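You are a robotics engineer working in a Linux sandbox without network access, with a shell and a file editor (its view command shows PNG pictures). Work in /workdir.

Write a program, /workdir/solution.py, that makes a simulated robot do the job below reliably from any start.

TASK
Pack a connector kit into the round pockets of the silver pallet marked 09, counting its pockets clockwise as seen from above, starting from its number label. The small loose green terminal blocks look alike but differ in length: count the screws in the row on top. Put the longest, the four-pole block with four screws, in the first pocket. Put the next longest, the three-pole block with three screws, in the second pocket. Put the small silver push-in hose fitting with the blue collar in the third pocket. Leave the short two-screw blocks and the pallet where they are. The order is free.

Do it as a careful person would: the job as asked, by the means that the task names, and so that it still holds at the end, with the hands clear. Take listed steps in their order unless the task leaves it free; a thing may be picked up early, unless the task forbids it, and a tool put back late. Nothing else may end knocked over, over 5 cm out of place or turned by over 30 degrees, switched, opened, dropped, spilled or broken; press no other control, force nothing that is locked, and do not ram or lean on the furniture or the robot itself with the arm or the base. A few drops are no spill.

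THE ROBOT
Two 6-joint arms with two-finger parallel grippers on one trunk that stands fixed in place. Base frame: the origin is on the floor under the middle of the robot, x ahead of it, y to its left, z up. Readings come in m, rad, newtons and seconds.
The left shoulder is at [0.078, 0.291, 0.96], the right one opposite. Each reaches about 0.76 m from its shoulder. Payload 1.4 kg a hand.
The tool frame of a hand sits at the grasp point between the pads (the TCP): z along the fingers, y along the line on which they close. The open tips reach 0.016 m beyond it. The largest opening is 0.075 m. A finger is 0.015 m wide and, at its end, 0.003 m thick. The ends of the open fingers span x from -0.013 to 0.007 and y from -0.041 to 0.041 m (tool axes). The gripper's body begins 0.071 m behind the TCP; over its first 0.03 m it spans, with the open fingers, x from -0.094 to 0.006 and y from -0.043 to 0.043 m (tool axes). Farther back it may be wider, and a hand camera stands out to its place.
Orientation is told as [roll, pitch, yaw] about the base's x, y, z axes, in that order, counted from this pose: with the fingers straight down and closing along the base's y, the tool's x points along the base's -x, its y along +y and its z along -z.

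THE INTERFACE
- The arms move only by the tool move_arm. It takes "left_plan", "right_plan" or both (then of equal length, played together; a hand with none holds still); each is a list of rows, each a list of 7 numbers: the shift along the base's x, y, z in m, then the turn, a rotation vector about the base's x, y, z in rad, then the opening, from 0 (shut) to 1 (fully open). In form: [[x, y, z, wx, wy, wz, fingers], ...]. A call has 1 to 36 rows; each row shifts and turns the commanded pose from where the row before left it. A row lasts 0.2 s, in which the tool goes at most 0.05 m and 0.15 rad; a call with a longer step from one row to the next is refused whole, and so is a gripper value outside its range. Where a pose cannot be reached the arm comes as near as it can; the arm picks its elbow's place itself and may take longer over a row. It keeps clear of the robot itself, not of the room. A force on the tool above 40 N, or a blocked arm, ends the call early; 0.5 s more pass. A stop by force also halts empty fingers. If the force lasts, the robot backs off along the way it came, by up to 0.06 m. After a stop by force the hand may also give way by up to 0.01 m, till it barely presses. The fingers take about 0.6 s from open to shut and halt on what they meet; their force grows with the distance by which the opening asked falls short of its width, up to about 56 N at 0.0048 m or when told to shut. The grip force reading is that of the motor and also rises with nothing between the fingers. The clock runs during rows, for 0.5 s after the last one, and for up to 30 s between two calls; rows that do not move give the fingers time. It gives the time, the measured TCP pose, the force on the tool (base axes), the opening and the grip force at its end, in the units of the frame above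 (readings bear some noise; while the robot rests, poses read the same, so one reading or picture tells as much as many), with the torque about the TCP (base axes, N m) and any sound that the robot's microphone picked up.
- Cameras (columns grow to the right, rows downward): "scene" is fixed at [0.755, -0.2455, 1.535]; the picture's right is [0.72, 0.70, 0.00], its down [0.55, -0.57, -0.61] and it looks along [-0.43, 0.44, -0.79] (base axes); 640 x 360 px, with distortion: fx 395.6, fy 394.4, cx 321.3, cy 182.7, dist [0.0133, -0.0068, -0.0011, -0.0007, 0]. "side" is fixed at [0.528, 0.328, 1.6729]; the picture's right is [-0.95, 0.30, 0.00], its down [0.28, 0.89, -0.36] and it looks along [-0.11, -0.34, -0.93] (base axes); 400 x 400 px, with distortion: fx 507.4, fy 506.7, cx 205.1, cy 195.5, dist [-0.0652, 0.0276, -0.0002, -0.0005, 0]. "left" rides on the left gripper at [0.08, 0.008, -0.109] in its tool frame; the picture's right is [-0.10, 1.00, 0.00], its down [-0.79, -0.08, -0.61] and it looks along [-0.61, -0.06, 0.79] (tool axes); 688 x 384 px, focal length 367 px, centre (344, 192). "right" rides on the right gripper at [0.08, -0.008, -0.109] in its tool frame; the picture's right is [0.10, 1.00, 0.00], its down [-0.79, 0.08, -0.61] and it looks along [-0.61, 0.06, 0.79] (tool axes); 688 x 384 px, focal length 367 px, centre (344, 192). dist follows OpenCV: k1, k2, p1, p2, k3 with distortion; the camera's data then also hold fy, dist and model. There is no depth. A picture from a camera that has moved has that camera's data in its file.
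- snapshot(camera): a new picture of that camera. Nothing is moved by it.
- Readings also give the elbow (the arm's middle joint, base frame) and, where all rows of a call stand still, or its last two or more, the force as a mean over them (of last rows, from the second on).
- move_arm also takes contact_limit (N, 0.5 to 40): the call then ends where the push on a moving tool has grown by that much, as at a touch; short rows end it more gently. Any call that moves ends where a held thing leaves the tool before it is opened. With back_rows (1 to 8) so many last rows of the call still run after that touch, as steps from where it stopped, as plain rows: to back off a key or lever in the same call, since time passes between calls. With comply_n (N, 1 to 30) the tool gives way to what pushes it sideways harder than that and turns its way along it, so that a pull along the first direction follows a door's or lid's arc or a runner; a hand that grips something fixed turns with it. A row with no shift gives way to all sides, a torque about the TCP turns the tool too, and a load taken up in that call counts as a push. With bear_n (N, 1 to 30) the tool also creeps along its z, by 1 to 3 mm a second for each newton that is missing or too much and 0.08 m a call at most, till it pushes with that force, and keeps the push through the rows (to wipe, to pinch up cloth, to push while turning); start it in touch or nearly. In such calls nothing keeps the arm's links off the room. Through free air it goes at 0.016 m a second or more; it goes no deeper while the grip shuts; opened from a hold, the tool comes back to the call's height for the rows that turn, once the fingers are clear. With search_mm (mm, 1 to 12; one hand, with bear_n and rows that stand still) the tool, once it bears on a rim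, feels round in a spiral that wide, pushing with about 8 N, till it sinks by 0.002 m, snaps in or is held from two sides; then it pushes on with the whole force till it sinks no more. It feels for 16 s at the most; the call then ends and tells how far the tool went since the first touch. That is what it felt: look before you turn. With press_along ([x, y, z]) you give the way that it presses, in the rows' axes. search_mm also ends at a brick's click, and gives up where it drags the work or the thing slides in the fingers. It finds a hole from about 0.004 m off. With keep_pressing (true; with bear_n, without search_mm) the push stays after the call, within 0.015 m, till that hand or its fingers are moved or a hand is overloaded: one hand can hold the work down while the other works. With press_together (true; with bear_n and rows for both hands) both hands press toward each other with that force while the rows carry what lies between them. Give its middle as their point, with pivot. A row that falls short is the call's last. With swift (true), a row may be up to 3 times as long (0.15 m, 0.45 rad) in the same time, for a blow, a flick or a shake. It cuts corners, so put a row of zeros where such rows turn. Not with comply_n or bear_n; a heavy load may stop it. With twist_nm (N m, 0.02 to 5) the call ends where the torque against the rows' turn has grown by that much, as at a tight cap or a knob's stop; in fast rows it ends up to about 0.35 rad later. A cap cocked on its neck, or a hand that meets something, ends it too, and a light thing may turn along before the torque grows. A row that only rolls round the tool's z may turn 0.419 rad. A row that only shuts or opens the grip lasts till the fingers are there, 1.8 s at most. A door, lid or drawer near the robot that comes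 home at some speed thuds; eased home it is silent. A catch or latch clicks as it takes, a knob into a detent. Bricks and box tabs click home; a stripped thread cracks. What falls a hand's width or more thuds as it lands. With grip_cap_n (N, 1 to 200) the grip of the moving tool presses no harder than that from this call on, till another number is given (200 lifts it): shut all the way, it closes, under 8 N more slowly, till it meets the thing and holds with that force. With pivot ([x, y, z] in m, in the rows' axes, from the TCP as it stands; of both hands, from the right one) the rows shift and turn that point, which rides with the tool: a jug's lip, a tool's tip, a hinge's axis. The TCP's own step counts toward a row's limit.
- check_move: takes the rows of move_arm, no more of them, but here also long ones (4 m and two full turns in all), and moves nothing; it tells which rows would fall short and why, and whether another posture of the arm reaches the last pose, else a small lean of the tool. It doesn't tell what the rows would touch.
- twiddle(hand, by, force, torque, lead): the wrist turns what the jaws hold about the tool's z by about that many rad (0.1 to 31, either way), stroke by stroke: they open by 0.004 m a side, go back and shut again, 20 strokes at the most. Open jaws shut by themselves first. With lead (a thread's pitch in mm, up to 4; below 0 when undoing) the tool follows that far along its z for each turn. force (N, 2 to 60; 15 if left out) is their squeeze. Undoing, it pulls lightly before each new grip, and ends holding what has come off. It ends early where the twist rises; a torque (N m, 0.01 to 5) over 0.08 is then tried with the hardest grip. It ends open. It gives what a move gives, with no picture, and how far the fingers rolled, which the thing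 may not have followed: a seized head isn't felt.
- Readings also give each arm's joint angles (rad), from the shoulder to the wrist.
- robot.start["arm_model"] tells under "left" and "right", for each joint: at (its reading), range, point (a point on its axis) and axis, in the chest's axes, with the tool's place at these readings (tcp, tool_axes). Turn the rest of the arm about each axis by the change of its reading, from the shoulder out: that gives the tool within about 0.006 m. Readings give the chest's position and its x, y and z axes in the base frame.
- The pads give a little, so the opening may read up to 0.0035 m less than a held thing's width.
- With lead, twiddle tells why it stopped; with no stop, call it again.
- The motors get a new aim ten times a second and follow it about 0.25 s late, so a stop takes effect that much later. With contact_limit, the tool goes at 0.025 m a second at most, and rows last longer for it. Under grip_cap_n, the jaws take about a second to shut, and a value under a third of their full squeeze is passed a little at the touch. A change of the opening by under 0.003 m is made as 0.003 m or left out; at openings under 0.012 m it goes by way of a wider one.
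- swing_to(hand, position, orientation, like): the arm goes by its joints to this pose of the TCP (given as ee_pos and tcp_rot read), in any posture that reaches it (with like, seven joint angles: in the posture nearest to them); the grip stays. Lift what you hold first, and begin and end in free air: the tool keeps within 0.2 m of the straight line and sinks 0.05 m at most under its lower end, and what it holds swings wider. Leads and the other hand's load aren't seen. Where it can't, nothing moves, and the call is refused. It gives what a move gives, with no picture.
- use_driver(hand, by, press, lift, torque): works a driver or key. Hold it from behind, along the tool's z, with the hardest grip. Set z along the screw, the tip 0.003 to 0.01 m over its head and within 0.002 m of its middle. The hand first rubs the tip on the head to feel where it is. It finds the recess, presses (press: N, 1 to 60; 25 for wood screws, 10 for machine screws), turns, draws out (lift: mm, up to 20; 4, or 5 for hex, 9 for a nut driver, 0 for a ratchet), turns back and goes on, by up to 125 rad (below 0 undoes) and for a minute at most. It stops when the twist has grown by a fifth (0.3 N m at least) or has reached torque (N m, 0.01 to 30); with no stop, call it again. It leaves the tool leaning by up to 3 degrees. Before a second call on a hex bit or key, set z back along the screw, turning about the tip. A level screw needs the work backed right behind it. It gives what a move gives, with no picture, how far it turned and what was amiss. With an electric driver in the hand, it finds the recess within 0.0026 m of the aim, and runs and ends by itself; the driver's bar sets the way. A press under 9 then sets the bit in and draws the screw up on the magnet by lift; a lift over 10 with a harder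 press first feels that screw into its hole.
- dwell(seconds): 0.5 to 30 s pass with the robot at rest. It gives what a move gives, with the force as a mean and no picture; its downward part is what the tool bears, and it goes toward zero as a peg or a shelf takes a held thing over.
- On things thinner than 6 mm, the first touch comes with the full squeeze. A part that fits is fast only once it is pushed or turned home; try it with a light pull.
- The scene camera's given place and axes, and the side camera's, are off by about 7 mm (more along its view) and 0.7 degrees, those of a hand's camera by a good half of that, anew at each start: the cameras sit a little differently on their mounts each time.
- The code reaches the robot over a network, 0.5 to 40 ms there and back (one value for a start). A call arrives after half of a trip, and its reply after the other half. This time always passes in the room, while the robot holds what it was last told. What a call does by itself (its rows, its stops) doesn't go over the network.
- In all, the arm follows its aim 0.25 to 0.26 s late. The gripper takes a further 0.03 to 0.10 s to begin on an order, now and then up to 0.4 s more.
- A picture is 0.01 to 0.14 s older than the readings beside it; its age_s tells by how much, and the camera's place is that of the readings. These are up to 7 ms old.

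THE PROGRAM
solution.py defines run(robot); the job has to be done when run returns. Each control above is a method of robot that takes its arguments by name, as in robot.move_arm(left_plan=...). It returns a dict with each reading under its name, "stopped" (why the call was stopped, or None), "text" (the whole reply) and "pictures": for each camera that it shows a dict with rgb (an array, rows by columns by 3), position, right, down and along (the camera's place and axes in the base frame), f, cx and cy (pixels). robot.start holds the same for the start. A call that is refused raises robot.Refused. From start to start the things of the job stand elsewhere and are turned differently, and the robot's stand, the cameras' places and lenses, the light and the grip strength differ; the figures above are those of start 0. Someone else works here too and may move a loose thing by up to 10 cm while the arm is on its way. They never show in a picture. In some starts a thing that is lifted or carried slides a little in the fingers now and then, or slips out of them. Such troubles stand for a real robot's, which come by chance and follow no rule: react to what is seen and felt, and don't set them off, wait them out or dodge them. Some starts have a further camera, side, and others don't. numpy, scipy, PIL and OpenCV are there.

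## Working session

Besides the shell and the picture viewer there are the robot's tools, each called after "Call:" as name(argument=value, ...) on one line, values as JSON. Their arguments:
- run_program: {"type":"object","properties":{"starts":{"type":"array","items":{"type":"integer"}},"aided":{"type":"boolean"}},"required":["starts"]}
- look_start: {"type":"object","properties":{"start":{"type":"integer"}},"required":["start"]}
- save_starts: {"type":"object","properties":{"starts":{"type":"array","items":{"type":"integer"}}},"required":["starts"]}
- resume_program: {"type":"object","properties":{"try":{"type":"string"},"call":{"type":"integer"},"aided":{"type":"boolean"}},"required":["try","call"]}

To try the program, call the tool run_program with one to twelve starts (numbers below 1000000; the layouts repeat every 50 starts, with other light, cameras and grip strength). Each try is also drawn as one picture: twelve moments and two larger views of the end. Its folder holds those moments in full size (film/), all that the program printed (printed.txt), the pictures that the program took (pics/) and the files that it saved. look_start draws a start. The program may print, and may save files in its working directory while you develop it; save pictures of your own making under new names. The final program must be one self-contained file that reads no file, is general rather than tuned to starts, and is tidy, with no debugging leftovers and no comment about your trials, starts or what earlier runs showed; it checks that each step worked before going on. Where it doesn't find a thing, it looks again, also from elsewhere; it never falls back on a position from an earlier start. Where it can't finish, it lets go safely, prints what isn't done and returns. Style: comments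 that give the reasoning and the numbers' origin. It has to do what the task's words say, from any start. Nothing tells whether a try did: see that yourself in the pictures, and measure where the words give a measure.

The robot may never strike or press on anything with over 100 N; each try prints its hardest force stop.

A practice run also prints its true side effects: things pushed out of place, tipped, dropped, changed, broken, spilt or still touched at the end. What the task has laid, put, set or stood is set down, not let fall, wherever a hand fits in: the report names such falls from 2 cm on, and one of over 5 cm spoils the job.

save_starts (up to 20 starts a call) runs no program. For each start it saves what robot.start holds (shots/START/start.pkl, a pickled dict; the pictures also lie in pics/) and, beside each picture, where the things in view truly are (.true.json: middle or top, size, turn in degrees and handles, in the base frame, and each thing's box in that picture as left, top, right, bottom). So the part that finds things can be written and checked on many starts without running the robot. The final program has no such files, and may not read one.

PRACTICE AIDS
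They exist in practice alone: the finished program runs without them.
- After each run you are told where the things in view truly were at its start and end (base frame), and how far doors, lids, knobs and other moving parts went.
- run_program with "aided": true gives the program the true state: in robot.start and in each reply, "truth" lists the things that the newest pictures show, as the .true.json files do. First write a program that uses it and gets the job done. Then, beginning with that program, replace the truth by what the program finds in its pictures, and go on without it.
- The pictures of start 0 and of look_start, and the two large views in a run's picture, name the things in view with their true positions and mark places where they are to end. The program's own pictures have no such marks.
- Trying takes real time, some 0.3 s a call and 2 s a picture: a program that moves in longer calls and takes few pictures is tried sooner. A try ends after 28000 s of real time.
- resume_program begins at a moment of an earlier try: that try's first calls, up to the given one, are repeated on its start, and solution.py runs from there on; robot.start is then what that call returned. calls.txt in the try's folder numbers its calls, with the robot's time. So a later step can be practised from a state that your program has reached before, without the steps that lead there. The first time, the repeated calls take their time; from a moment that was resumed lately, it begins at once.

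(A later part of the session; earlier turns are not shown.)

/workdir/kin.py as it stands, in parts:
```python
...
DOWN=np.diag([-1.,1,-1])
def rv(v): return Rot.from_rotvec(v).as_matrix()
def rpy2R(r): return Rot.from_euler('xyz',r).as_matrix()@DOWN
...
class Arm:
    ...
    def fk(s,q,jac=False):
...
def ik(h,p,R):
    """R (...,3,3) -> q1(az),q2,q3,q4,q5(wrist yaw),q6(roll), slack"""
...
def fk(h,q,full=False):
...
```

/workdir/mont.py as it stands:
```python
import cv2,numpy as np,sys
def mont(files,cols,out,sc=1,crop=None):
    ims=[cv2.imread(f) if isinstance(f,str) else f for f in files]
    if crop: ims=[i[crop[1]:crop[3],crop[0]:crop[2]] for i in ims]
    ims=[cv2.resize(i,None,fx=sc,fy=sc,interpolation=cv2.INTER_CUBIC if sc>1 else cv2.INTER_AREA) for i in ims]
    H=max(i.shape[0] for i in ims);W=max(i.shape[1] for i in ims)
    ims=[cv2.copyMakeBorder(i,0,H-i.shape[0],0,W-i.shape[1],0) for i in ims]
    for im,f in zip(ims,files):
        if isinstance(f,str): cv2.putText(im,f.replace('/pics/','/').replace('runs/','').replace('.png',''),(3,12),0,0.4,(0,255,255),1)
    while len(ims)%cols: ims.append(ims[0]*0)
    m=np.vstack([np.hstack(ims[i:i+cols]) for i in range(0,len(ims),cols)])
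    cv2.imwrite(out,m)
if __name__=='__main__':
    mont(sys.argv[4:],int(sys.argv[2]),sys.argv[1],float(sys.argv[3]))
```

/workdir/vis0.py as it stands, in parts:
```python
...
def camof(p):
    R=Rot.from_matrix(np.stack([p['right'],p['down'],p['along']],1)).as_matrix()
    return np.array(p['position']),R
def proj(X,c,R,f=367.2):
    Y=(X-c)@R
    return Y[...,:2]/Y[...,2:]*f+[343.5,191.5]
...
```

```bash
cd /workdir; R=$(ls -d runs/*|tail -1); echo $R; cat $R/printed.txt | tail -62; python3 mont.py v/a.png 2 1.25 $(ls $R/pics/*right.png | tail -6)
```

```text
runs/005_start9
big r d [130.   0. -30.] err [0.2 0.9 5.6] rot [ 0.3 -0.6  0.7] [-10.5, -2.9, -2.1] 24.9
hold r d [0. 0. 0.] err [ 0.5 -0.1  5.4] rot [ 0.2 -0.6  0.5] [-6.7, -1.1, -0.3] 25.7
hold r d [0. 0. 0.] err [ 0.5 -0.1  5.4] rot [ 0.2 -0.6  0.5] [-6.5, -1.5, -1.2] 26.4
hold r d [0. 0. 0.] err [ 0.5 -0.1  5.4] rot [ 0.2 -0.6  0.5] [-6.5, -1.3, -0.4] 27.1
down r d [  0.   0. -30.] err [3.7 2.  7.6] rot [ 0.2 -0.8  0.4] [1.5, 0.5, 1.6] 28.1
hold r d [0. 0. 0.] err [3.6 1.9 7.6] rot [ 0.2 -0.6  0.5] [0.3, -0.4, 1.7] 28.8
hold r d [0. 0. 0.] err [3.6 1.9 7.5] rot [ 0.2 -0.6  0.5] [0.8, 0.9, 0.9] 29.5
hold r d [0. 0. 0.] err [3.6 1.9 7.4] rot [ 0.2 -0.6  0.5] [1.1, 1.6, 0.6] 30.2
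hold10 r d [0. 0. 0.] err [3.5 1.9 7.2] rot [ 0.2 -0.6  0.5] [1.0, -0.4, 1.7] 33.0
dwell [3.3 1.7 6.9]
small r d [ 0.  0. -3.] err [3.2 1.5 6.4] rot [ 0.2 -0.6  0.5] [0.7, 0.0, 2.0] 37.6
small r d [ 0.  0. -3.] err [3.  1.1 7.3] rot [ 0.2 -0.6  0.4] [-0.3, -0.1, 2.4] 38.8
small r d [ 0.  0. -1.] err [2.7 1.6 7.3] rot [ 0.2 -0.6  0.5] [0.0, -0.8, 2.6] 39.9
small r d [ 0.  0. -1.] err [3.  1.2 7.2] rot [ 0.2 -0.6  0.4] [-0.9, -0.4, 0.8] 41.0
small r d [0. 0. 2.] err [1.1 0.8 3.3] rot [ 0.1 -0.3  0.3] [1.2, 1.0, 1.6] 42.1
small r d [0. 0. 2.] err [0.6 1.1 1.2] rot [ 0.1 -0.2  0.5] [-3.4, -0.1, -0.3] 43.3
small r d [0. 0. 2.] err [-0.6  1.1 -0.7] rot [0.1 0.1 0.4] [-3.3, -0.4, -1.6] 44.4
small r d [0. 0. 2.] err [-1.6  0.4 -2.3] rot [0.  0.4 0.4] [-2.6, -0.4, -1.5] 45.5
small r d [2. 0. 0.] err [-0.6  1.2  1.8] rot [ 0.1 -0.1  0.4] [-3.6, -2.1, -0.5] 46.7
small r d [2. 0. 0.] err [0.5 1.6 4.5] rot [ 0.2 -0.5  0.4] [-5.3, -1.3, -0.2] 47.8
small r d [-2.  0.  0.] err [2.5 1.9 4.7] rot [ 0.2 -0.5  0.4] [0.6, 0.1, 0.5] 48.9
small r d [-2.  0.  0.] err [2.7 1.3 2.8] rot [ 0.1 -0.2  0.4] [2.4, 0.5, 0.7] 50.1
small r d [0. 2. 0.] err [1.7 0.3 2.1] rot [ 0.1 -0.1  0.4] [0.7, -0.1, 1.3] 51.2
small r d [0. 2. 0.] err [ 1.4 -0.9  1.8] rot [ 0.1 -0.1  0.2] [-0.6, -1.5, -0.1] 52.3
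small r d [ 0. -2.  0.] err [1.8 0.5 1.7] rot [ 0.1 -0.1  0.1] [1.6, 0.6, 0.0] 53.5
small r d [ 0. -2.  0.] err [1.8 1.  1.6] rot [0.1 0.  0.1] [2.4, 1.3, 0.8] 54.6
small r d [ 0. -2.  0.] err [ 0.3  1.5 -0.2] rot [0.  0.3 0.1] [3.3, 2.3, -0.1] 55.7
slowdown r d [  0.   0. -20.] err [2.6 1.5 7.9] rot [ 0.2 -0.6 -0. ] [0.2, 0.1, 1.9] 58.6
hold r d [0. 0. 0.] err [2.6 1.4 7.8] rot [ 0.2 -0.6 -0. ] [0.7, 0.9, 1.6] 60.2
shut r d [0. 0. 0.] err [1.9 1.2 5.4] rot [ 0.2 -0.6 -0. ] [-2.5, 0.0, 1.0] 61.3
open r d [0. 0. 0.] err [1.8 1.2 5.3] rot [ 0.2 -0.6 -0. ] [-1.4, -0.4, 0.8] 62.6
big r d [110. 102.  50.] err [ 2.3 -2.4  6.7] rot [ 0.3 -0.4  0.2] [-13.1, -4.8, -1.8] 64.5
hold r d [0. 0. 0.] err [ 2.4 -2.1  7.1] rot [ 0.3 -0.5  0.2] [-5.1, -3.0, -1.0] 65.2
hold r d [0. 0. 0.] err [ 2.4 -2.1  7.1] rot [ 0.3 -0.5  0.2] [-5.9, -2.9, -0.7] 65.9
hold r d [0. 0. 0.] err [ 2.4 -2.   7.1] rot [ 0.3 -0.5  0.2] [-6.5, -2.3, -0.1] 66.7
down r d [  0.   0. -30.] err [ 3.4 -1.  12.6] rot [ 0.4 -0.8  0.2] [0.6, -0.7, 2.0] 67.6
hold r d [0. 0. 0.] err [ 3.4 -1.  12.6] rot [ 0.4 -0.8  0.3] [0.1, -0.7, 1.5] 68.3
hold r d [0. 0. 0.] err [ 3.3 -1.  12.5] rot [ 0.4 -0.8  0.3] [0.7, 0.0, 2.3] 69.1
hold r d [0. 0. 0.] err [ 3.3 -1.  12.4] rot [ 0.4 -0.8  0.3] [-0.2, -0.6, 1.2] 69.8
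hold10 r d [0. 0. 0.] err [ 3.1 -0.9 12.1] rot [ 0.4 -0.6  0.3] [0.5, 0.5, 1.5] 72.5
dwell [ 2.7 -0.9 11.6]
small r d [ 0.  0. -3.] err [ 2.7 -0.9 11.8] rot [ 0.3 -0.7  0.2] [-0.1, -0.6, 1.1] 77.2
small r d [ 0.  0. -3.] err [ 2.2 -0.8 11. ] rot [ 0.3 -0.5  0.2] [-0.4, -0.3, 1.0] 78.3
small r d [ 0.  0. -1.] err [ 2.  -0.7 10.3] rot [ 0.3 -0.5  0.2] [1.8, -0.2, 2.1] 79.4
small r d [ 0.  0. -1.] err [ 1.7 -1.   9.3] rot [ 0.3 -0.5  0.2] [0.9, -1.2, 1.5] 80.6
small r d [0. 0. 2.] err [ 1.5 -0.8  7.3] rot [ 0.3 -0.5  0.2] [-2.9, -1.0, 0.6] 81.7
small r d [0. 0. 2.] err [ 1.4 -0.8  5.4] rot [ 0.3 -0.5  0.2] [-4.1, -1.6, -0.1] 82.8
small r d [0. 0. 2.] err [ 0.6 -1.   3.2] rot [ 0.2 -0.3  0.3] [-2.3, -0.4, 0.1] 84.0
small r d [0. 0. 2.] err [ 0.2 -1.4  0.7] rot [ 0.2 -0.2  0.3] [-2.0, -0.8, -0.7] 85.1
small r d [2. 0. 0.] err [ 0.2 -0.5  7. ] rot [ 0.3 -0.5  0.2] [-5.2, -1.9, -1.0] 86.2
small r d [2. 0. 0.] err [ 1.1 -0.1  7.3] rot [ 0.3 -0.7  0.2] [-7.5, -3.9, 0.0] 87.3
small r d [-2.  0.  0.] err [3.1 0.6 7.2] rot [ 0.3 -0.7  0.2] [0.7, -0.4, 0.2] 88.5
small r d [-2.  0.  0.] err [-0.3 -0.7 -3. ] rot [-0.1  0.6  0.2] [3.6, 1.7, -0.4] 89.6
small r d [0. 2. 0.] err [-0.5 -2.3 -3.1] rot [-0.1  0.6  0.2] [3.3, 0.8, -0.3] 90.8
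small r d [0. 2. 0.] err [-1.4 -1.7 -3.2] rot [-0.1  0.6  0.2] [0.0, -1.0, -0.5] 91.9
small r d [ 0. -2.  0.] err [-0.3  0.  -2.7] rot [-0.1  0.4  0.1] [4.9, 1.9, 0.3] 93.0
small r d [ 0. -2.  0.] err [-1.3  0.  -5.3] rot [-0.1  0.6  0.1] [5.9, 1.8, -0.7] 94.1
small r d [ 0. -2.  0.] err [-1.   0.8 -5.2] rot [-0.1  0.6 -0. ] [3.6, 1.4, -0.3] 95.3
slowdown r d [  0.   0. -20.] err [1.7 1.  7.9] rot [ 0.3 -0.5 -0.1] [0.3, 0.8, 1.5] 98.2
hold r d [0. 0. 0.] err [1.7 0.9 7.8] rot [ 0.3 -0.5 -0.1] [0.2, -0.2, 1.3] 99.7
shut r d [0. 0. 0.] err [1.9 0.5 7.7] rot [ 0.3 -0.5 -0.1] [-0.9, 0.1, 1.2] 100.9
open r d [0. 0. 0.] err [1.8 0.3 7.5] rot [ 0.3 -0.5 -0.1] [-2.4, -0.8, 0.8] 102.0
```

View /workdir/v/a.png

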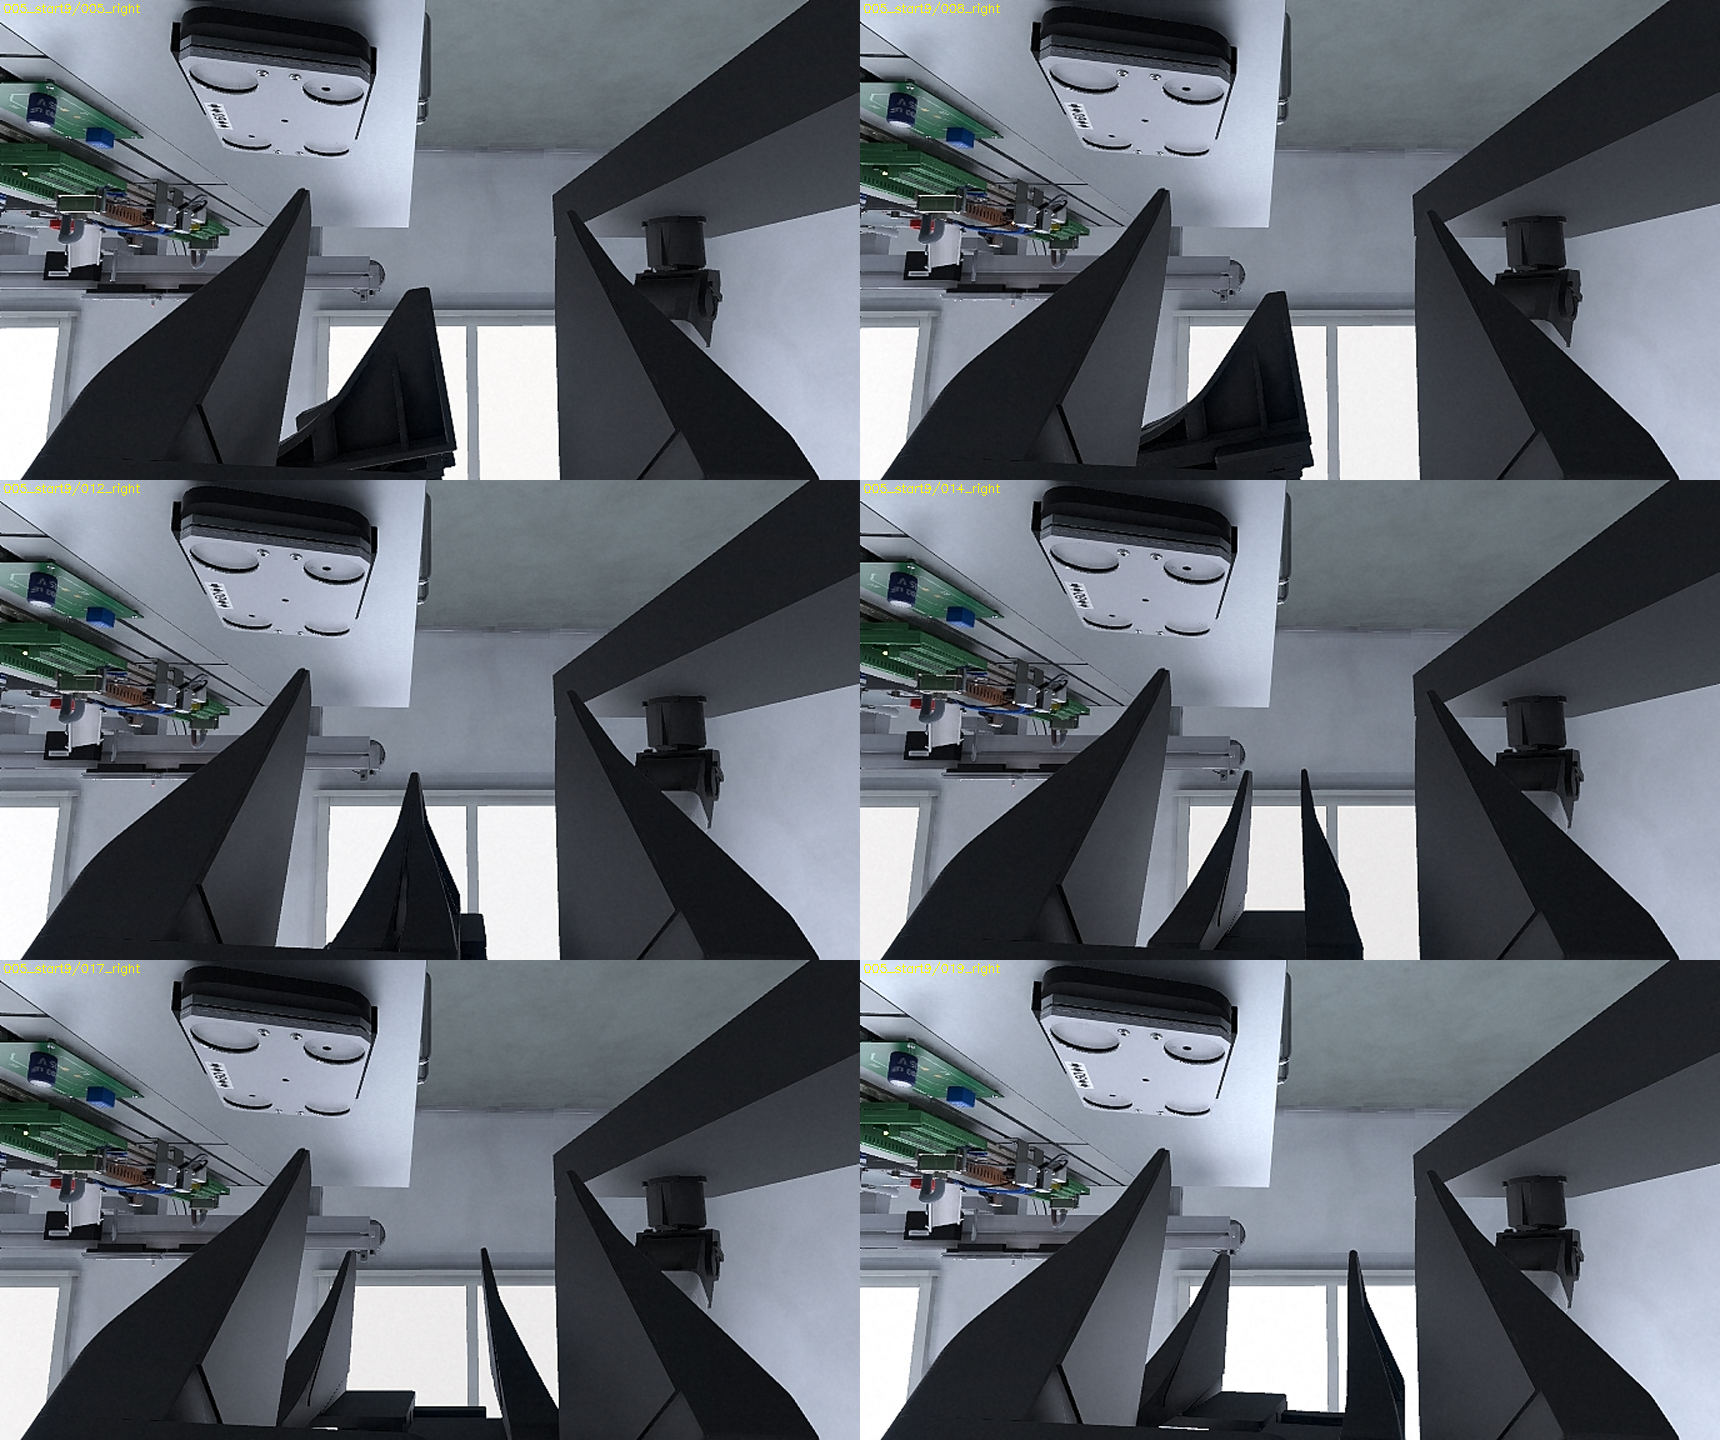

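```bash
cd /workdir; cat > t9.py <<'E'
from vis0 import *
import pickle
np.set_printoptions(precision=1,suppress=True,linewidth=170)
D=pickle.load(open('runs/005_start9/log.pkl','rb'))['log']
prev=None
for e in D[9:]:
    h=e['h'];r=e['r']
    qc,_=ik(h,*e['cmd']);qm,_=ik(h,np.array(r[h+'_ee_pos']),rpy2R(r[h+'_tcp_rot']))
    if prev is not None and abs(qc-pc).max()>1e-6: print('dc',np.round((qc-pc)*1e3).astype(int)[:4],'dq',np.round((qm-prev)*1e3).astype(int)[:4],'\tlag',np.round((qc-qm)*1e3).astype(int))
    prev=qm;pc=qc
off={'left':np.array([2.7,-4.2,-0.8,12.3,7.2,-19.])*1e-3+np.array([0,.7*8,.9*4,3.8*1,0,0])*1e-3,'right':np.array([-18.3,14.5,1.1,54.4,11.6,6.8])*1e-3+np.array([0,-.8,-3.6,3.2,0,0])*1e-3}
def true(h,r): return fk(h,ik(h,np.array(r[h+'_ee_pos']),rpy2R(r[h+'_tcp_rot']))[0]+off[h])
for i in (2,3,4):
    e=D[i];r=e['r'];p=e['pics']['right'];c,R=camof(p);pe=np.array(r['right_ee_pos']);Re=rpy2R(r['right_tcp_rot'])
    pt,Rt=true('right',r);c=pt+Rt@(Re.T@(c-pe)+[-.003,-.001,.0106]);R=Rt@rv([.0079,.0081,.0033])@Re.T@R
    pl,Rl=true('left',r)
    A,B=np.meshgrid(np.arange(-.08,.04,.00025),np.arange(-.09,.03,.00025))
    X=np.dstack([A,A*0-r['left_finger_gap']/2,B]) if i<4 else np.dstack([A*0,A+.02,B])
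    u=proj(X@Rl.T+pl,c,R).astype(np.float32)
    im=cv2.remap(p['rgb'],u[...,0],u[...,1],cv2.INTER_CUBIC); im=(255*(im/255.)**.6).astype(np.uint8)
    im[::40]//=2;im[:,::40]//=2;im[360]=[0,0,255];im[:,320 if i<4 else 240]=[0,0,255]
    cv2.imwrite(f'v/f{i}.png',im)
E
python3 t9.py; python3 mont.py v/a.png 3 1 v/f2.png v/f3.png v/f4.png
```

```text
dc [ -61  511 -619  107] dq [ -66  506 -626  114] 	lag [ 0 13 -1  0 -8 10]
dc [   0   26   78 -104] dq [  3  34  55 -92] 	lag [ -2   3  22 -11  -4   5]
dc [  0   3   7 -10] dq [ -1   3  10 -12] 	lag [ -1   2  20 -11  -5   6]
dc [  0   3   7 -10] dq [-1  1  7 -8] 	lag [  0   5  19 -13  -4   5]
dc [ 0  1  2 -3] dq [ 1  0  4 -4] 	lag [ -1   5  18 -12  -4   6]
dc [ 0  1  2 -3] dq [-1  2  1 -3] 	lag [  0   5  19 -13  -4   5]
dc [ 0 -2 -4  7] dq [ 0 -1  9 -2] 	lag [-1  4  6 -4 -3  5]
dc [ 0 -2 -4  7] dq [0 0 0 2] 	lag [-1  1  2  1 -5  6]
dc [ 0 -2 -4  7] dq [ 1  0 -1  6] 	lag [-1  0 -2  1 -4  5]
dc [ 0 -2 -5  7] dq [-1  0 -4  9] 	lag [ 0 -3 -3 -2 -5  5]
dc [ -1   8 -14   6] dq [  1   0 -15   6] 	lag [-2  5 -1 -2 -4  3]
dc [ -1   8 -14   6] dq [  0   3 -14   3] 	lag [-2 10 -2  1 -3  3]
dc [ 1 -8 14 -6] dq [ 1  0 -1  1] 	lag [-2  2 13 -6 -4  4]
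dc [ 1 -8 14 -6] dq [ 0  0  7 -1] 	lag [ -1  -6  20 -11  -4   5]
dc [ 4  2 -3  1] dq [ 2 -1  4 -1] 	lag [ 1 -3 14 -9 -5  6]
dc [ 4  2 -3  1] dq [ 2  0  2 -1] 	lag [ 3 -1  9 -6 -5  6]
dc [-4 -2  3 -1] dq [-1  1 -2  0] 	lag [ 1 -4 14 -8 -3  2]
dc [-4 -2  3 -1] dq [-3  1 -1  3] 	lag [ -1  -7  18 -12  -2   0]
dc [-4 -2  3 -1] dq [-3 -1  8 -2] 	lag [ -2  -7  13 -11  -1  -2]
dc [  0  23  42 -66] dq [ -1   7  41 -65] 	lag [ -2   9  15 -12   0  -3]
dc [ 148  207 -403 -198] dq [ 140  210 -411 -191] 	lag [  7   5  13 -10 -10   6]
dc [  0  27  70 -97] dq [  1  21  61 -88] 	lag [  5  11  21 -17  -8   4]
dc [ 0  3  6 -9] dq [  1   2  10 -11] 	lag [  4  12  17 -16  -7   5]
dc [ 0  4  6 -9] dq [ 0  3  8 -9] 	lag [  4  13  15 -16  -7   4]
dc [ 0  1  2 -3] dq [ 0  1  5 -6] 	lag [  4  13  12 -13  -7   4]
dc [ 0  1  2 -3] dq [ 0  1  5 -5] 	lag [  4  13   8 -11  -6   3]
dc [ 0 -2 -4  6] dq [ 0 -1  1  0] 	lag [ 3 11  3 -4 -6  3]
dc [ 0 -2 -4  6] dq [ 0 -1  1  0] 	lag [ 3  9 -1  2 -6  3]
dc [ 0 -2 -4  6] dq [ 0 -1  0  5] 	lag [ 4  8 -5  3 -8  4]
dc [ 0 -2 -4  6] dq [ 0 -1  3 -1] 	lag [  4   6 -12  11  -7   4]
dc [ -1  10 -18   8] dq [  1  -1 -21  16] 	lag [  2  17 -10   4  -5   2]
dc [ -1  10 -19   9] dq [ -1  13 -24   9] 	lag [ 2 14 -4  3 -5  3]
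dc [  1 -10  19  -9] dq [ 1  1 -2  1] 	lag [ 2  2 17 -6 -5  3]
dc [  1 -10  18  -8] dq [ 1  2 24 -2] 	lag [  2  -9  11 -13  -5   2]
dc [ 3  4 -7  4] dq [1 0 1 0] 	lag [ 5 -5  4 -9 -7  4]
dc [ 3  4 -7  4] dq [5 0 0 1] 	lag [ 3 -2 -2 -6 -6  3]
dc [-3 -4  7 -4] dq [-1  1 -2 -3] 	lag [ 0 -7  6 -6 -2  0]
dc [-3 -4  7 -4] dq [-3 -2 12 -6] 	lag [ 0 -8  1 -3 -2  0]
dc [-3 -3  7 -3] dq [-2 -1  1  0] 	lag [ -2 -11   7  -6   0  -3]
dc [  0  25  34 -59] dq [ -1   5  32 -58] 	lag [-1  9  9 -8  1 -3]
```

View /workdir/v/a.png

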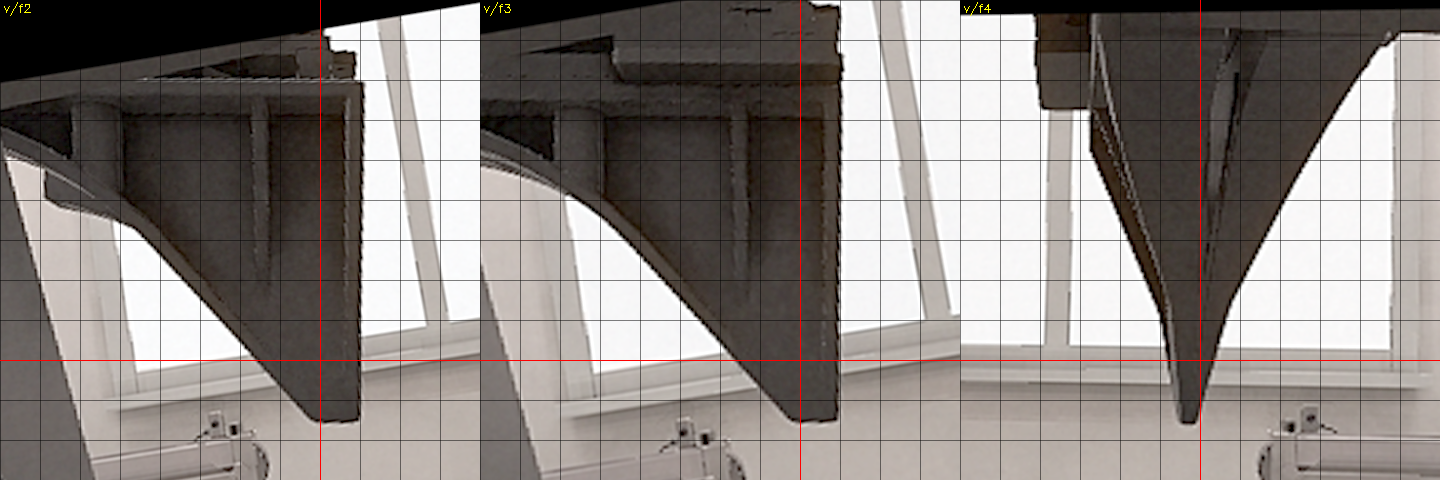

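```bash
cd /workdir; cat kin.py > solution.py; cat >> solution.py <<'E'
import pickle,time
np.set_printoptions(precision=1,suppress=True,linewidth=170)
def O(y,t,r=0): return Rot.from_euler('ZYX',[y,-t,r],degrees=True).as_matrix()@DOWN
def feas(h,p,R):
    q,sl=ik(h,p,R); return sl>.005 and abs(q[3])<1.48 and abs(q[5])<1.95 and abs(q[4])<1.2
def run(robot):
    st=robot.start; log=[]
    cmd={h:ik(h,np.array(st[h+'_ee_pos']),rpy2R(st[h+'_tcp_rot']))[0] for h in ('left','right')}
    def go(h,p,R,g=1,**k):
        q=ik(h,np.array(p),R)[0];n=int(abs(q-cmd[h]).max()/.07)+2
        n=min(n,36)
        P=[fk(h,cmd[h]+(q-cmd[h])*t) for t in np.linspace(0,1,n+1)]
        r=robot.move_arm(**{h+'_plan':[list(b[0]-a[0])+list(Rot.from_matrix(b[1]@a[1].T).as_rotvec())+[g] for a,b in zip(P,P[1:])]},**k)
        cmd[h]=q
        if 'reach' in r['text'] or r['stopped']: print(r['text'][-400:])
        log.append(dict(h=h,cmd=(p,R),r=r))
        return r
    def snap(c):
        r=robot.snapshot(camera=c); log[-1].setdefault('pics',{}).update(r['pictures'])
    T={t['name']:t for t in st['truth']}
    P=np.array(T['conveyor pallet']['centre'])+[0,0,.018]
    def view(h,P,yaw,th,d,g=1,v=(-.42,0,.9),zmin=.84):
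        az=np.degrees(np.arctan2(P[1]-(.3 if h=='left' else -.3),P[0]-.06))
        for dt in range(0,30,3):
            R=O(az+yaw,th+dt);p=P-R@v*d-R@[.08,0,-.109]
            if feas(h,p,R) and p[2]>zmin and (p+R@[.08,0,-.109])[2]>zmin+.01:
                go(h,p,R,g);snap(h);return
    h='right'
    for yaw,th,d in ((0,10,.34),(0,20,.26),(-25,15,.3),(25,15,.3),(0,35,.28),(0,10,.22)): view(h,P,yaw,th,d,zmin=.87)
    go(h,[.4,-.1,.95],O(20,20))
    for n in ('three-pole terminal block','four-pole terminal block','push-in fitting'):
        c=np.array(T[n]['centre'])
        for yaw,th,d,g in ((0,5,.26,1),(-20,10,.18,.6),(60,5,.18,.6),(-60,5,.18,1),(0,35,.19,.5)): view(h,c,yaw,th,d,g,zmin=.835)
    go(h,[.36,-.17,1.0],O(0,10))
    go('right',[.33,-.10,1.0],O(90,45))
    go('left',[.42,.05,.95],O(0,0)); snap('right');snap('left')
    pickle.dump(dict(log=log,truth=T),open('log.pkl','wb'))
E
```

```text
(no output)
```

Call:
run_program(starts=[0,3,14,21], aided=true)

```text
start 0: the program ran to its end; ended at 72 s after 44 calls; force stops 0; side effects: none; picture: runs/006_start0/film.png
truly, at the start (base frame, m): four-pole terminal block middle [0.586, -0.06, 0.787], turned -90.0 degrees; front right pocket of pallet nine top [0.557, 0.213, 0.811], turned 73.0 degrees; three-pole terminal block middle [0.496, -0.04, 0.787], turned -90.0 degrees; front left pocket of pallet nine top [0.537, 0.145, 0.811], turned 73.0 degrees; push-in fitting middle [0.473, -0.078, 0.79], turned 90.0 degrees; rear left pocket of pallet nine top [0.423, 0.179, 0.811], turned 73.0 degrees; conveyor pallet middle [0.498, 0.196, 0.797], turned 73.0 degrees; two-pole terminal block middle [0.576, -0.13, 0.787], turned -90.0 degrees; capacitor middle [0.692, 0.152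, 0.796], turned -87.0 degrees
truly, at the end (base frame, m): four-pole terminal block middle [0.586, -0.06, 0.787], turned -90.0 degrees; front right pocket of pallet nine top [0.557, 0.213, 0.811], turned 73.0 degrees; three-pole terminal block middle [0.496, -0.04, 0.787], turned -90.0 degrees; front left pocket of pallet nine top [0.537, 0.145, 0.811], turned 73.0 degrees; push-in fitting middle [0.473, -0.078, 0.79], turned 90.0 degrees; rear left pocket of pallet nine top [0.423, 0.179, 0.811], turned 73.0 degrees; conveyor pallet middle [0.498, 0.196, 0.797], turned 73.0 degrees; two-pole terminal block middle [0.576, -0.13, 0.787], turned -90.0 degrees; capacitor middle [0.692, 0.152, 0.796], turned -87.0 degrees; relay middle [0.692, 0.227, 0.791], turned -87.0 degrees; circuit board middle [0.705, 0.19, 0.783], turned -87.0 degrees; two-pole terminal block middle [0.73, 0.097, 0.787], turned -65.0 degrees; cylinder housing middle [0.692, -0.088, 0.796], turned -90.0 degrees; cylinder housing middle [0.692, -0.135, 0.796], turned -53.0 degrees; plug-in relay middle [0.752, -0.005, 0.789], turned -70.0 degrees; cylinder housing middle [0.738, -0.088, 0.796], turned 21.0 degrees
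ion: [0.0001, 0.0001, 0.9601]
chest axes: [[1.0, 0.0, 0.0], [0.0, 1.0, 0.0], [0.0, 0.0, 1.0]]
 angles: [0.777, 0.527, 0.0, 1.086, 1.286, 1.566, 0.321]
right_elbow: [0.169, -0.1929, 1.1882]
right hand out of reach, approached as far as the arm can: row 1 (row 1: the arm would meet the other arm; short by 0.017 m and 0.017 rad)
right joints allow a turn about the tool's z of: [1.745, 0.0]
chest position: [0.0001, 0.0001, 0.9601]
chest axes: [[1.0, 0.0, 0.0], [0.0, 1.0, 0.0], [0.0, 0.0, 1.0]]
joint angles: [0.778, 0.51, 0.0, 1.215, 1.086, 1.559, 0.309]
right_elbow: [0.166, -0.1959, 1.19]
right hand out of reach, approached as far as the arm can: row 9 (row 9: the arm would meet the other arm; short by 0.005 m and 0.0 rad)
right joints allow a turn about the tool's z of: [1.745, 0.0]
chest position: [0.0001, 0.0001, 0.9601]
chest axes: [[1.0, 0.0, 0.0], [0.0, 1.0, 0.0], [0.0, 0.0, 1.0]]
0.281, 0.19, 0.0, 1.398, 1.525, 1.587, 0.264]
right_elbow: [0.127, -0.281, 1.2192]
right hand out of reach, approached as far as the arm can: row 5 (row 5: joint 4 at its end (1 is at the shoulder); short by 0.006 m and 0.017 rad)
right joints allow a turn about the tool's z of: [1.745, -2.443]
chest position: [0.0001, 0.0001, 0.9601]
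chest axes: [[1.0, 0.0, 0.0], [0.0, 1.0, 0.0], [0.0, 0.0, 1.0]]
4, -0.236, 0.0, 1.637, 1.524, 1.51, 0.283]
right_elbow: [0.0188, -0.2959, 1.217]
right hand out of reach, approached as far as the arm can: row 14 (row 14: joint 4 at its end (1 is at the shoulder); short by 0.011 m and 0.035 rad)
right joints allow a turn about the tool's z of: [0.873, -1.745]
chest position: [0.0001, 0.0001, 0.9601]
chest axes: [[1.0, 0.0, 0.0], [0.0, 1.0, 0.0], [0.0, 0.0, 1.0]]
108, -0.236, 0.0, 1.648, 1.525, 1.447, 0.159]
right_elbow: [0.0188, -0.2959, 1.217]
right hand out of reach, approached as far as the arm can: row 3 (row 3: joint 4 at its end (1 is at the shoulder); short by 0.002 m and 0.07 rad)
right joints allow a turn about the tool's z of: [0.698, -1.745]
chest position: [0.0001, 0.0001, 0.9601]
chest axes: [[1.0, 0.0, 0.0], [0.0, 1.0, 0.0], [0.0, 0.0, 1.0]]
1, -0.269]
right_force: [0.3, 1.1, 2.0]
right_torque: [-0.06, -0.03, -0.03]
right_finger_gap: 0.0749
right_grip_force: 0.0
right_joint angles: [-0.108, -0.236, 0.0, 1.648, 1.525, 1.447, 0.159]
right_elbow: [0.0188, -0.2952, 1.2169]
left joints allow a turn about the tool's z of: [0.175, -1.571]
chest position: [0.0001, 0.0001, 0.9601]
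chest axes: [[1.0, 0.0, 0.0], [0.0, 1.0, 0.0], [0.0, 0.0, 1.0]]

start 3: the program ran to its end; ended at 43 s after 36 calls; force stops 0; side effects: none; picture: runs/006_start3/film.png
truly, at the start (base frame, m): four-pole terminal block middle [0.636, -0.06, 0.787], turned -90.0 degrees; front right pocket of pallet nine top [0.657, 0.183, 0.811], turned 69.0 degrees; three-pole terminal block middle [0.546, -0.04, 0.787], turned -90.0 degrees; front left pocket of pallet nine top [0.632, 0.118, 0.811], turned 69.0 degrees; push-in fitting middle [0.662, -0.179, 0.79], turned 57.0 degrees; rear left pocket of pallet nine top [0.521, 0.161, 0.811], turned 69.0 degrees; conveyor pallet middle [0.596, 0.171, 0.797], turned 69.0 degrees
truly, at the end (base frame, m): four-pole terminal block middle [0.636, -0.06, 0.787], turned -90.0 degrees; front right pocket of pallet nine top [0.657, 0.183, 0.811], turned 69.0 degrees; three-pole terminal block middle [0.546, -0.04, 0.787], turned -90.0 degrees; front left pocket of pallet nine top [0.632, 0.118, 0.811], turned 69.0 degrees; push-in fitting middle [0.662, -0.179, 0.79], turned 57.0 degrees; rear left pocket of pallet nine top [0.521, 0.161, 0.811], turned 69.0 degrees; conveyor pallet middle [0.596, 0.171, 0.797], turned 69.0 degrees; two-pole terminal block middle [0.626, -0.13, 0.787], turned -90.0 degrees; capacitor middle [0.742, 0.152, 0.796], turned -87.0 degrees; relay middle [0.742, 0.227, 0.791], turned -87.0 degrees; circuit board middle [0.755, 0.19, 0.783], turned -87.0 degrees
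ition: [-0.0, 0.0001, 0.9598]
chest axes: [[1.0, 0.0, 0.0], [0.0, 1.0, 0.0], [0.0, 0.0, 1.0]]
 1.115, 0.0, 0.339, 1.253, 1.431, -0.234]
right_elbow: [0.264, -0.1441, 1.0762]
right hand out of reach, approached as far as the arm can: row 1 (row 1: the arm can't take that pose from this posture; short by 0.004 m and 0.035 rad)
right joints allow a turn about the tool's z of: [0.175, -1.745]
chest position: [-0.0, 0.0001, 0.9598]
chest axes: [[1.0, 0.0, 0.0], [0.0, 1.0, 0.0], [0.0, 0.0, 1.0]]
 [0.372, 1.206, 0.0, 0.394, 1.525, 1.278, -1.159]
right_elbow: [0.308, -0.2031, 1.0541]
right hand out of reach, approached as far as the arm can: row 4 (row 4: joint 4 at its end (1 is at the shoulder); short by 0.001 m and 0.07 rad)
right joints allow a turn about the tool's z of: [0.0, -0.873]
chest position: [-0.0, 0.0001, 0.9598]
chest axes: [[1.0, 0.0, 0.0], [0.0, 1.0, 0.0], [0.0, 0.0, 1.0]]
[0.372, 1.176, 0.0, 0.469, 1.504, 1.272, -1.21]
right_elbow: [0.3061, -0.2042, 1.0619]
right hand out of reach, approached as far as the arm can: row 2 (row 2: joint 4 at its end (1 is at the shoulder); short by 0.001 m and 0.052 rad)
right joints allow a turn about the tool's z of: [0.0, -0.698]
chest position: [-0.0, 0.0001, 0.9598]
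chest axes: [[1.0, 0.0, 0.0], [0.0, 1.0, 0.0], [0.0, 0.0, 1.0]]
0.374, 1.189, 0.0, 0.435, 1.513, 1.272, -1.211]
right_elbow: [0.3071, -0.2029, 1.0581]
right hand out of reach, approached as far as the arm can: row 1 (row 1: joint 4 at its end (1 is at the shoulder); short by 0.007 m and 0.017 rad)
right joints allow a turn about the tool's z of: [0.0, -0.698]
chest position: [-0.0, 0.0001, 0.9598]
chest axes: [[1.0, 0.0, 0.0], [0.0, 1.0, 0.0], [0.0, 0.0, 1.0]]
 [0.482, 0.103, 0.0, 1.775, 1.442, 1.11, -2.051]
right_elbow: [0.102, -0.2779, 1.2229]
right hand out of reach, approached as far as the arm can: row 19 (row 19: joint 6 at its end (1 is at the shoulder); short by 0.002 m and 0.07 rad)
right joints allow a turn about the tool's z of: [4.363, 0.0]
chest position: [-0.0, 0.0001, 0.9598]
chest axes: [[1.0, 0.0, 0.0], [0.0, 1.0, 0.0], [0.0, 0.0, 1.0]]
52, -0.488, 2.503]
right_force: [2.5, 1.1, 0.8]
right_torque: [-0.04, 0.0, -0.01]
right_finger_gap: 0.0751
right_grip_force: 0.0
right_joint angles: [0.482, 0.103, 0.0, 1.775, 1.44, 1.11, -2.051]
right_elbow: [0.102, -0.2779, 1.2229]
left joints allow a turn about the tool's z of: [0.175, -1.571]
chest position: [-0.0, 0.0001, 0.9598]
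chest axes: [[1.0, 0.0, 0.0], [0.0, 1.0, 0.0], [0.0, 0.0, 1.0]]

start 14: the program ran to its end; ended at 80 s after 44 calls; force stops 0; side effects: none; picture: runs/006_start14/film.png
truly, at the start (base frame, m): four-pole terminal block middle [0.586, -0.06, 0.787], turned -90.0 degrees; front right pocket of pallet nine top [0.5, 0.053, 0.811], turned -13.0 degrees; three-pole terminal block middle [0.496, -0.04, 0.787], turned -90.0 degrees; front left pocket of pallet nine top [0.432, 0.068, 0.811], turned -13.0 degrees; push-in fitting middle [0.541, -0.076, 0.79], turned 120.0 degrees; rear left pocket of pallet nine top [0.458, 0.185, 0.811], turned -13.0 degrees; conveyor pallet middle [0.479, 0.111, 0.797], turned -13.0 degrees; two-pole terminal block middle [0.576, -0.13, 0.787], turned -90.0 degrees; cylinder housing middle [0.692, -0.135, 0.796], turned -53.0 degrees; cylinder housing middle [0.692, -0.088, 0.796], turned -90.0 degrees; cylinder housing middle [0.692, -0.182, 0.796], turned -16.0 degrees; capacitor middle [0.692, 0.152, 0.796], turned -87.0 degrees
truly, at the end (base frame, m): four-pole terminal block middle [0.586, -0.06, 0.787], turned -90.0 degrees; front right pocket of pallet nine top [0.5, 0.053, 0.811], turned -13.0 degrees; three-pole terminal block middle [0.496, -0.04, 0.787], turned -90.0 degrees; front left pocket of pallet nine top [0.432, 0.068, 0.811], turned -13.0 degrees; push-in fitting middle [0.541, -0.077, 0.79], turned 120.0 degrees; rear left pocket of pallet nine top [0.458, 0.185, 0.811], turned -13.0 degrees; conveyor pallet middle [0.479, 0.111, 0.797], turned -13.0 degrees; two-pole terminal block middle [0.576, -0.155, 0.787], turned -93.0 degrees; capacitor middle [0.692, 0.152,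 0.796], turned -87.0 degrees; relay middle [0.692, 0.227, 0.791], turned -87.0 degrees; circuit board middle [0.705, 0.19, 0.783], turned -87.0 degrees; cylinder housing middle [0.692, -0.135, 0.796], turned -53.0 degrees; cylinder housing middle [0.692, -0.088, 0.796], turned -90.0 degrees; cylinder housing middle [0.692, -0.182, 0.796], turned -16.0 degrees; two-pole terminal block middle [0.73, 0.097, 0.787], turned -65.0 degrees; piston middle [0.692, -0.249, 0.794], turned -90.0 degrees
angles: [0.794, 0.897, 0.0, 0.75, 1.161, 1.606, 0.101]
right_elbow: [0.2187, -0.1389, 1.1251]
right hand out of reach, approached as far as the arm can: row 3 (row 3: the arm would meet the other arm; short by 0.006 m and 0.052 rad)
right joints allow a turn about the tool's z of: [1.92, 0.0]
chest position: [-0.0001, -0.0002, 0.9601]
chest axes: [[1.0, 0.0, 0.0], [0.0, 1.0, 0.0], [0.0, 0.0, 1.0]]
 1.131, 0.0, 0.271, 1.454, 1.307, -0.873]
right_elbow: [0.2709, -0.1509, 1.0719]
right hand out of reach, approached as far as the arm can: row 16 (row 16: joint 4 at its end (1 is at the shoulder); short by 0.004 m and 0.035 rad)
right joints allow a turn about the tool's z of: [0.0, -1.047]
chest position: [-0.0001, -0.0002, 0.9601]
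chest axes: [[1.0, 0.0, 0.0], [0.0, 1.0, 0.0], [0.0, 0.0, 1.0]]
.143, 0.0, 0.353, 1.424, 1.478, -0.319]
right_elbow: [0.2911, -0.1809, 1.0691]
right hand out of reach, approached as far as the arm can: row 14 (row 14: joint 4 at its end (1 is at the shoulder); short by 0.006 m and 0.017 rad)
right joints allow a turn about the tool's z of: [2.443, -1.745]
chest position: [-0.0001, -0.0002, 0.9601]
chest axes: [[1.0, 0.0, 0.0], [0.0, 1.0, 0.0], [0.0, 0.0, 1.0]]
346, 0.0, 0.26, 1.445, 1.431, -0.822]
right_elbow: [0.3049, -0.1689, 1.0191]
right hand out of reach, approached as far as the arm can: row 14 (row 14: the arm can't take that pose from this posture; short by 0.002 m and 0.07 rad)
right joints allow a turn about the tool's z of: [0.0, -1.222]
chest position: [-0.0001, -0.0002, 0.9601]
chest axes: [[1.0, 0.0, 0.0], [0.0, 1.0, 0.0], [0.0, 0.0, 1.0]]
4, 1.333, 0.0, 0.278, 1.4, 1.333, -0.681]
right_elbow: [0.321, -0.2069, 1.0221]
right hand out of reach, approached as far as the arm can: row 20 (row 20: the arm can't take that pose from this posture; short by 0.004 m and 0.07 rad)
right joints allow a turn about the tool's z of: [0.0, 0.0]
chest position: [-0.0001, -0.0002, 0.9601]
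chest axes: [[1.0, 0.0, 0.0], [0.0, 1.0, 0.0], [0.0, 0.0, 1.0]]
-0.686, 0.976]
right_force: [3.5, 0.1, 1.2]
right_torque: [-0.03, 0.02, 0.0]
right_finger_gap: 0.0749
right_grip_force: 0.0
right_joint angles: [0.283, 0.059, 0.0, 1.824, 0.956, 0.857, -0.712]
right_elbow: [0.0939, -0.29, 1.2239]
left joints allow a turn about the tool's z of: [0.175, -1.571]
chest position: [-0.0001, -0.0002, 0.9601]
chest axes: [[1.0, 0.0, 0.0], [0.0, 1.0, 0.0], [0.0, 0.0, 1.0]]

start 21: the program ran to its end; ended at 72 s after 48 calls; force stops 9, the hardest at 40 N; side effects: none; picture: runs/006_start21/film.png
truly, at the start (base frame, m): four-pole terminal block middle [0.586, -0.11, 0.787], turned -90.0 degrees; front right pocket of pallet nine top [0.515, 0.042, 0.811], turned -25.0 degrees; three-pole terminal block middle [0.496, -0.09, 0.787], turned -90.0 degrees; front left pocket of pallet nine top [0.451, 0.071, 0.811], turned -25.0 degrees; push-in fitting middle [0.494, -0.266, 0.79], turned -80.0 degrees; rear left pocket of pallet nine top [0.501, 0.18, 0.811], turned -25.0 degrees; conveyor pallet middle [0.507, 0.103, 0.797], turned -25.0 degrees; two-pole terminal block middle [0.576, -0.18, 0.787], turned -90.0 degrees
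truly, at the end (base frame, m): four-pole terminal block middle [0.586, -0.11, 0.787], turned -90.0 degrees; front right pocket of pallet nine top [0.515, 0.042, 0.811], turned -25.0 degrees; three-pole terminal block middle [0.474, -0.093, 0.787], turned -74.0 degrees; front left pocket of pallet nine top [0.451, 0.071, 0.811], turned -25.0 degrees; push-in fitting middle [0.494, -0.266, 0.79], turned -80.0 degrees; rear left pocket of pallet nine top [0.501, 0.18, 0.811], turned -25.0 degrees; conveyor pallet middle [0.507, 0.103, 0.797], turned -25.0 degrees; two-pole terminal block middle [0.573, -0.179, 0.787], turned -90.0 degrees; capacitor middle [0.692, 0.102, 0.796], turned -87.0 degrees; relay middle [0.692, 0.177, 0.791], turned -87.0 degrees; circuit board middle [0.705, 0.14, 0.783], turned -87.0 degrees; two-pole terminal block middle [0.73, 0.047, 0.787], turned -65.0 degrees; cylinder housing middle [0.692, -0.138, 0.796], turned -90.0 degrees; plug-in relay middle [0.752, -0.056, 0.789], turned -70.0 degrees; cylinder housing middle [0.692, -0.185, 0.796], turned -53.0 degrees; cylinder housing middle [0.738, -0.138, 0.796], turned 21.0 degrees
it at 40 N (the readings are from after the stop); the commanded pose is now the measured one
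ow: [0.314, -0.213, 1.048]
right joints allow a turn about the tool's z of: [0.175, -1.222]
chest position: [-0.0, -0.0001, 0.9601]
chest axes: [[1.0, 0.0, 0.0001], [0.0, 1.0, 0.0], [-0.0001, 0.0, 1.0]]
stops so far: 5, the hardest at 40 N
stopped in row 3 (right hand): the force on the tool passed its limit at 40 N (the readings are from after the stop); the commanded pose is now the measured one
_elbow: [0.316, -0.2169, 1.048]
right joints allow a turn about the tool's z of: [0.175, -1.222]
chest position: [0.0001, -0.0001, 0.9601]
chest axes: [[1.0, 0.0, 0.0], [0.0, 1.0, 0.0], [0.0, 0.0, 1.0]]
stops so far: 6, the hardest at 40 N
stopped in row 3 (right hand): the force on the tool passed its limit at 40 N (the readings are from after the stop); the commanded pose is now the measured one
[0.3171, -0.217, 1.0441]
right joints allow a turn about the tool's z of: [2.618, -1.571]
chest position: [0.0001, -0.0001, 0.9601]
chest axes: [[1.0, 0.0, 0.0001], [0.0, 1.0, 0.0], [-0.0001, 0.0, 1.0]]
stops so far: 7, the hardest at 40 N
stopped in row 6 (right hand): the force on the tool passed its limit at 40 N (the readings are from after the stop); the commanded pose is now the measured one
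[0.3179, -0.2171, 1.041]
right joints allow a turn about the tool's z of: [0.175, -1.396]
chest position: [0.0001, -0.0001, 0.9601]
chest axes: [[1.0, 0.0, 0.0001], [0.0, 1.0, 0.0], [-0.0001, 0.0, 1.0]]
stops so far: 8, the hardest at 40 N
stopped in row 4 (right hand): the force on the tool passed its limit at 40 N (the readings are from after the stop); the commanded pose is now the measured one
short by 0.003 m and 0.07 rad)
right joints allow a turn about the tool's z of: [1.396, -0.175]
chest position: [0.0001, -0.0001, 0.9601]
chest axes: [[1.0, 0.0, 0.0], [0.0, 1.0, 0.0], [0.0, 0.0, 1.0]]
stops so far: 9, the hardest at 40 N
stopped in row 20 (right hand): the force on the tool passed its limit at 40 N (the readings are from after the stop); the commanded pose is now the measured one
, 0.4]
right_torque: [-0.05, -0.01, -0.09]
right_finger_gap: 0.0748
right_grip_force: 0.0
right_joint angles: [0.536, 0.52, 0.0, 1.269, 0.965, 0.641, -1.552]
right_elbow: [0.19, -0.2229, 1.189]
left joints allow a turn about the tool's z of: [0.524, -1.396]
chest position: [0.0001, -0.0001, 0.9601]
chest axes: [[1.0, 0.0, 0.0], [0.0, 1.0, 0.0], [0.0, 0.0, 1.0]]
stops so far: 9, the hardest at 40 N
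```

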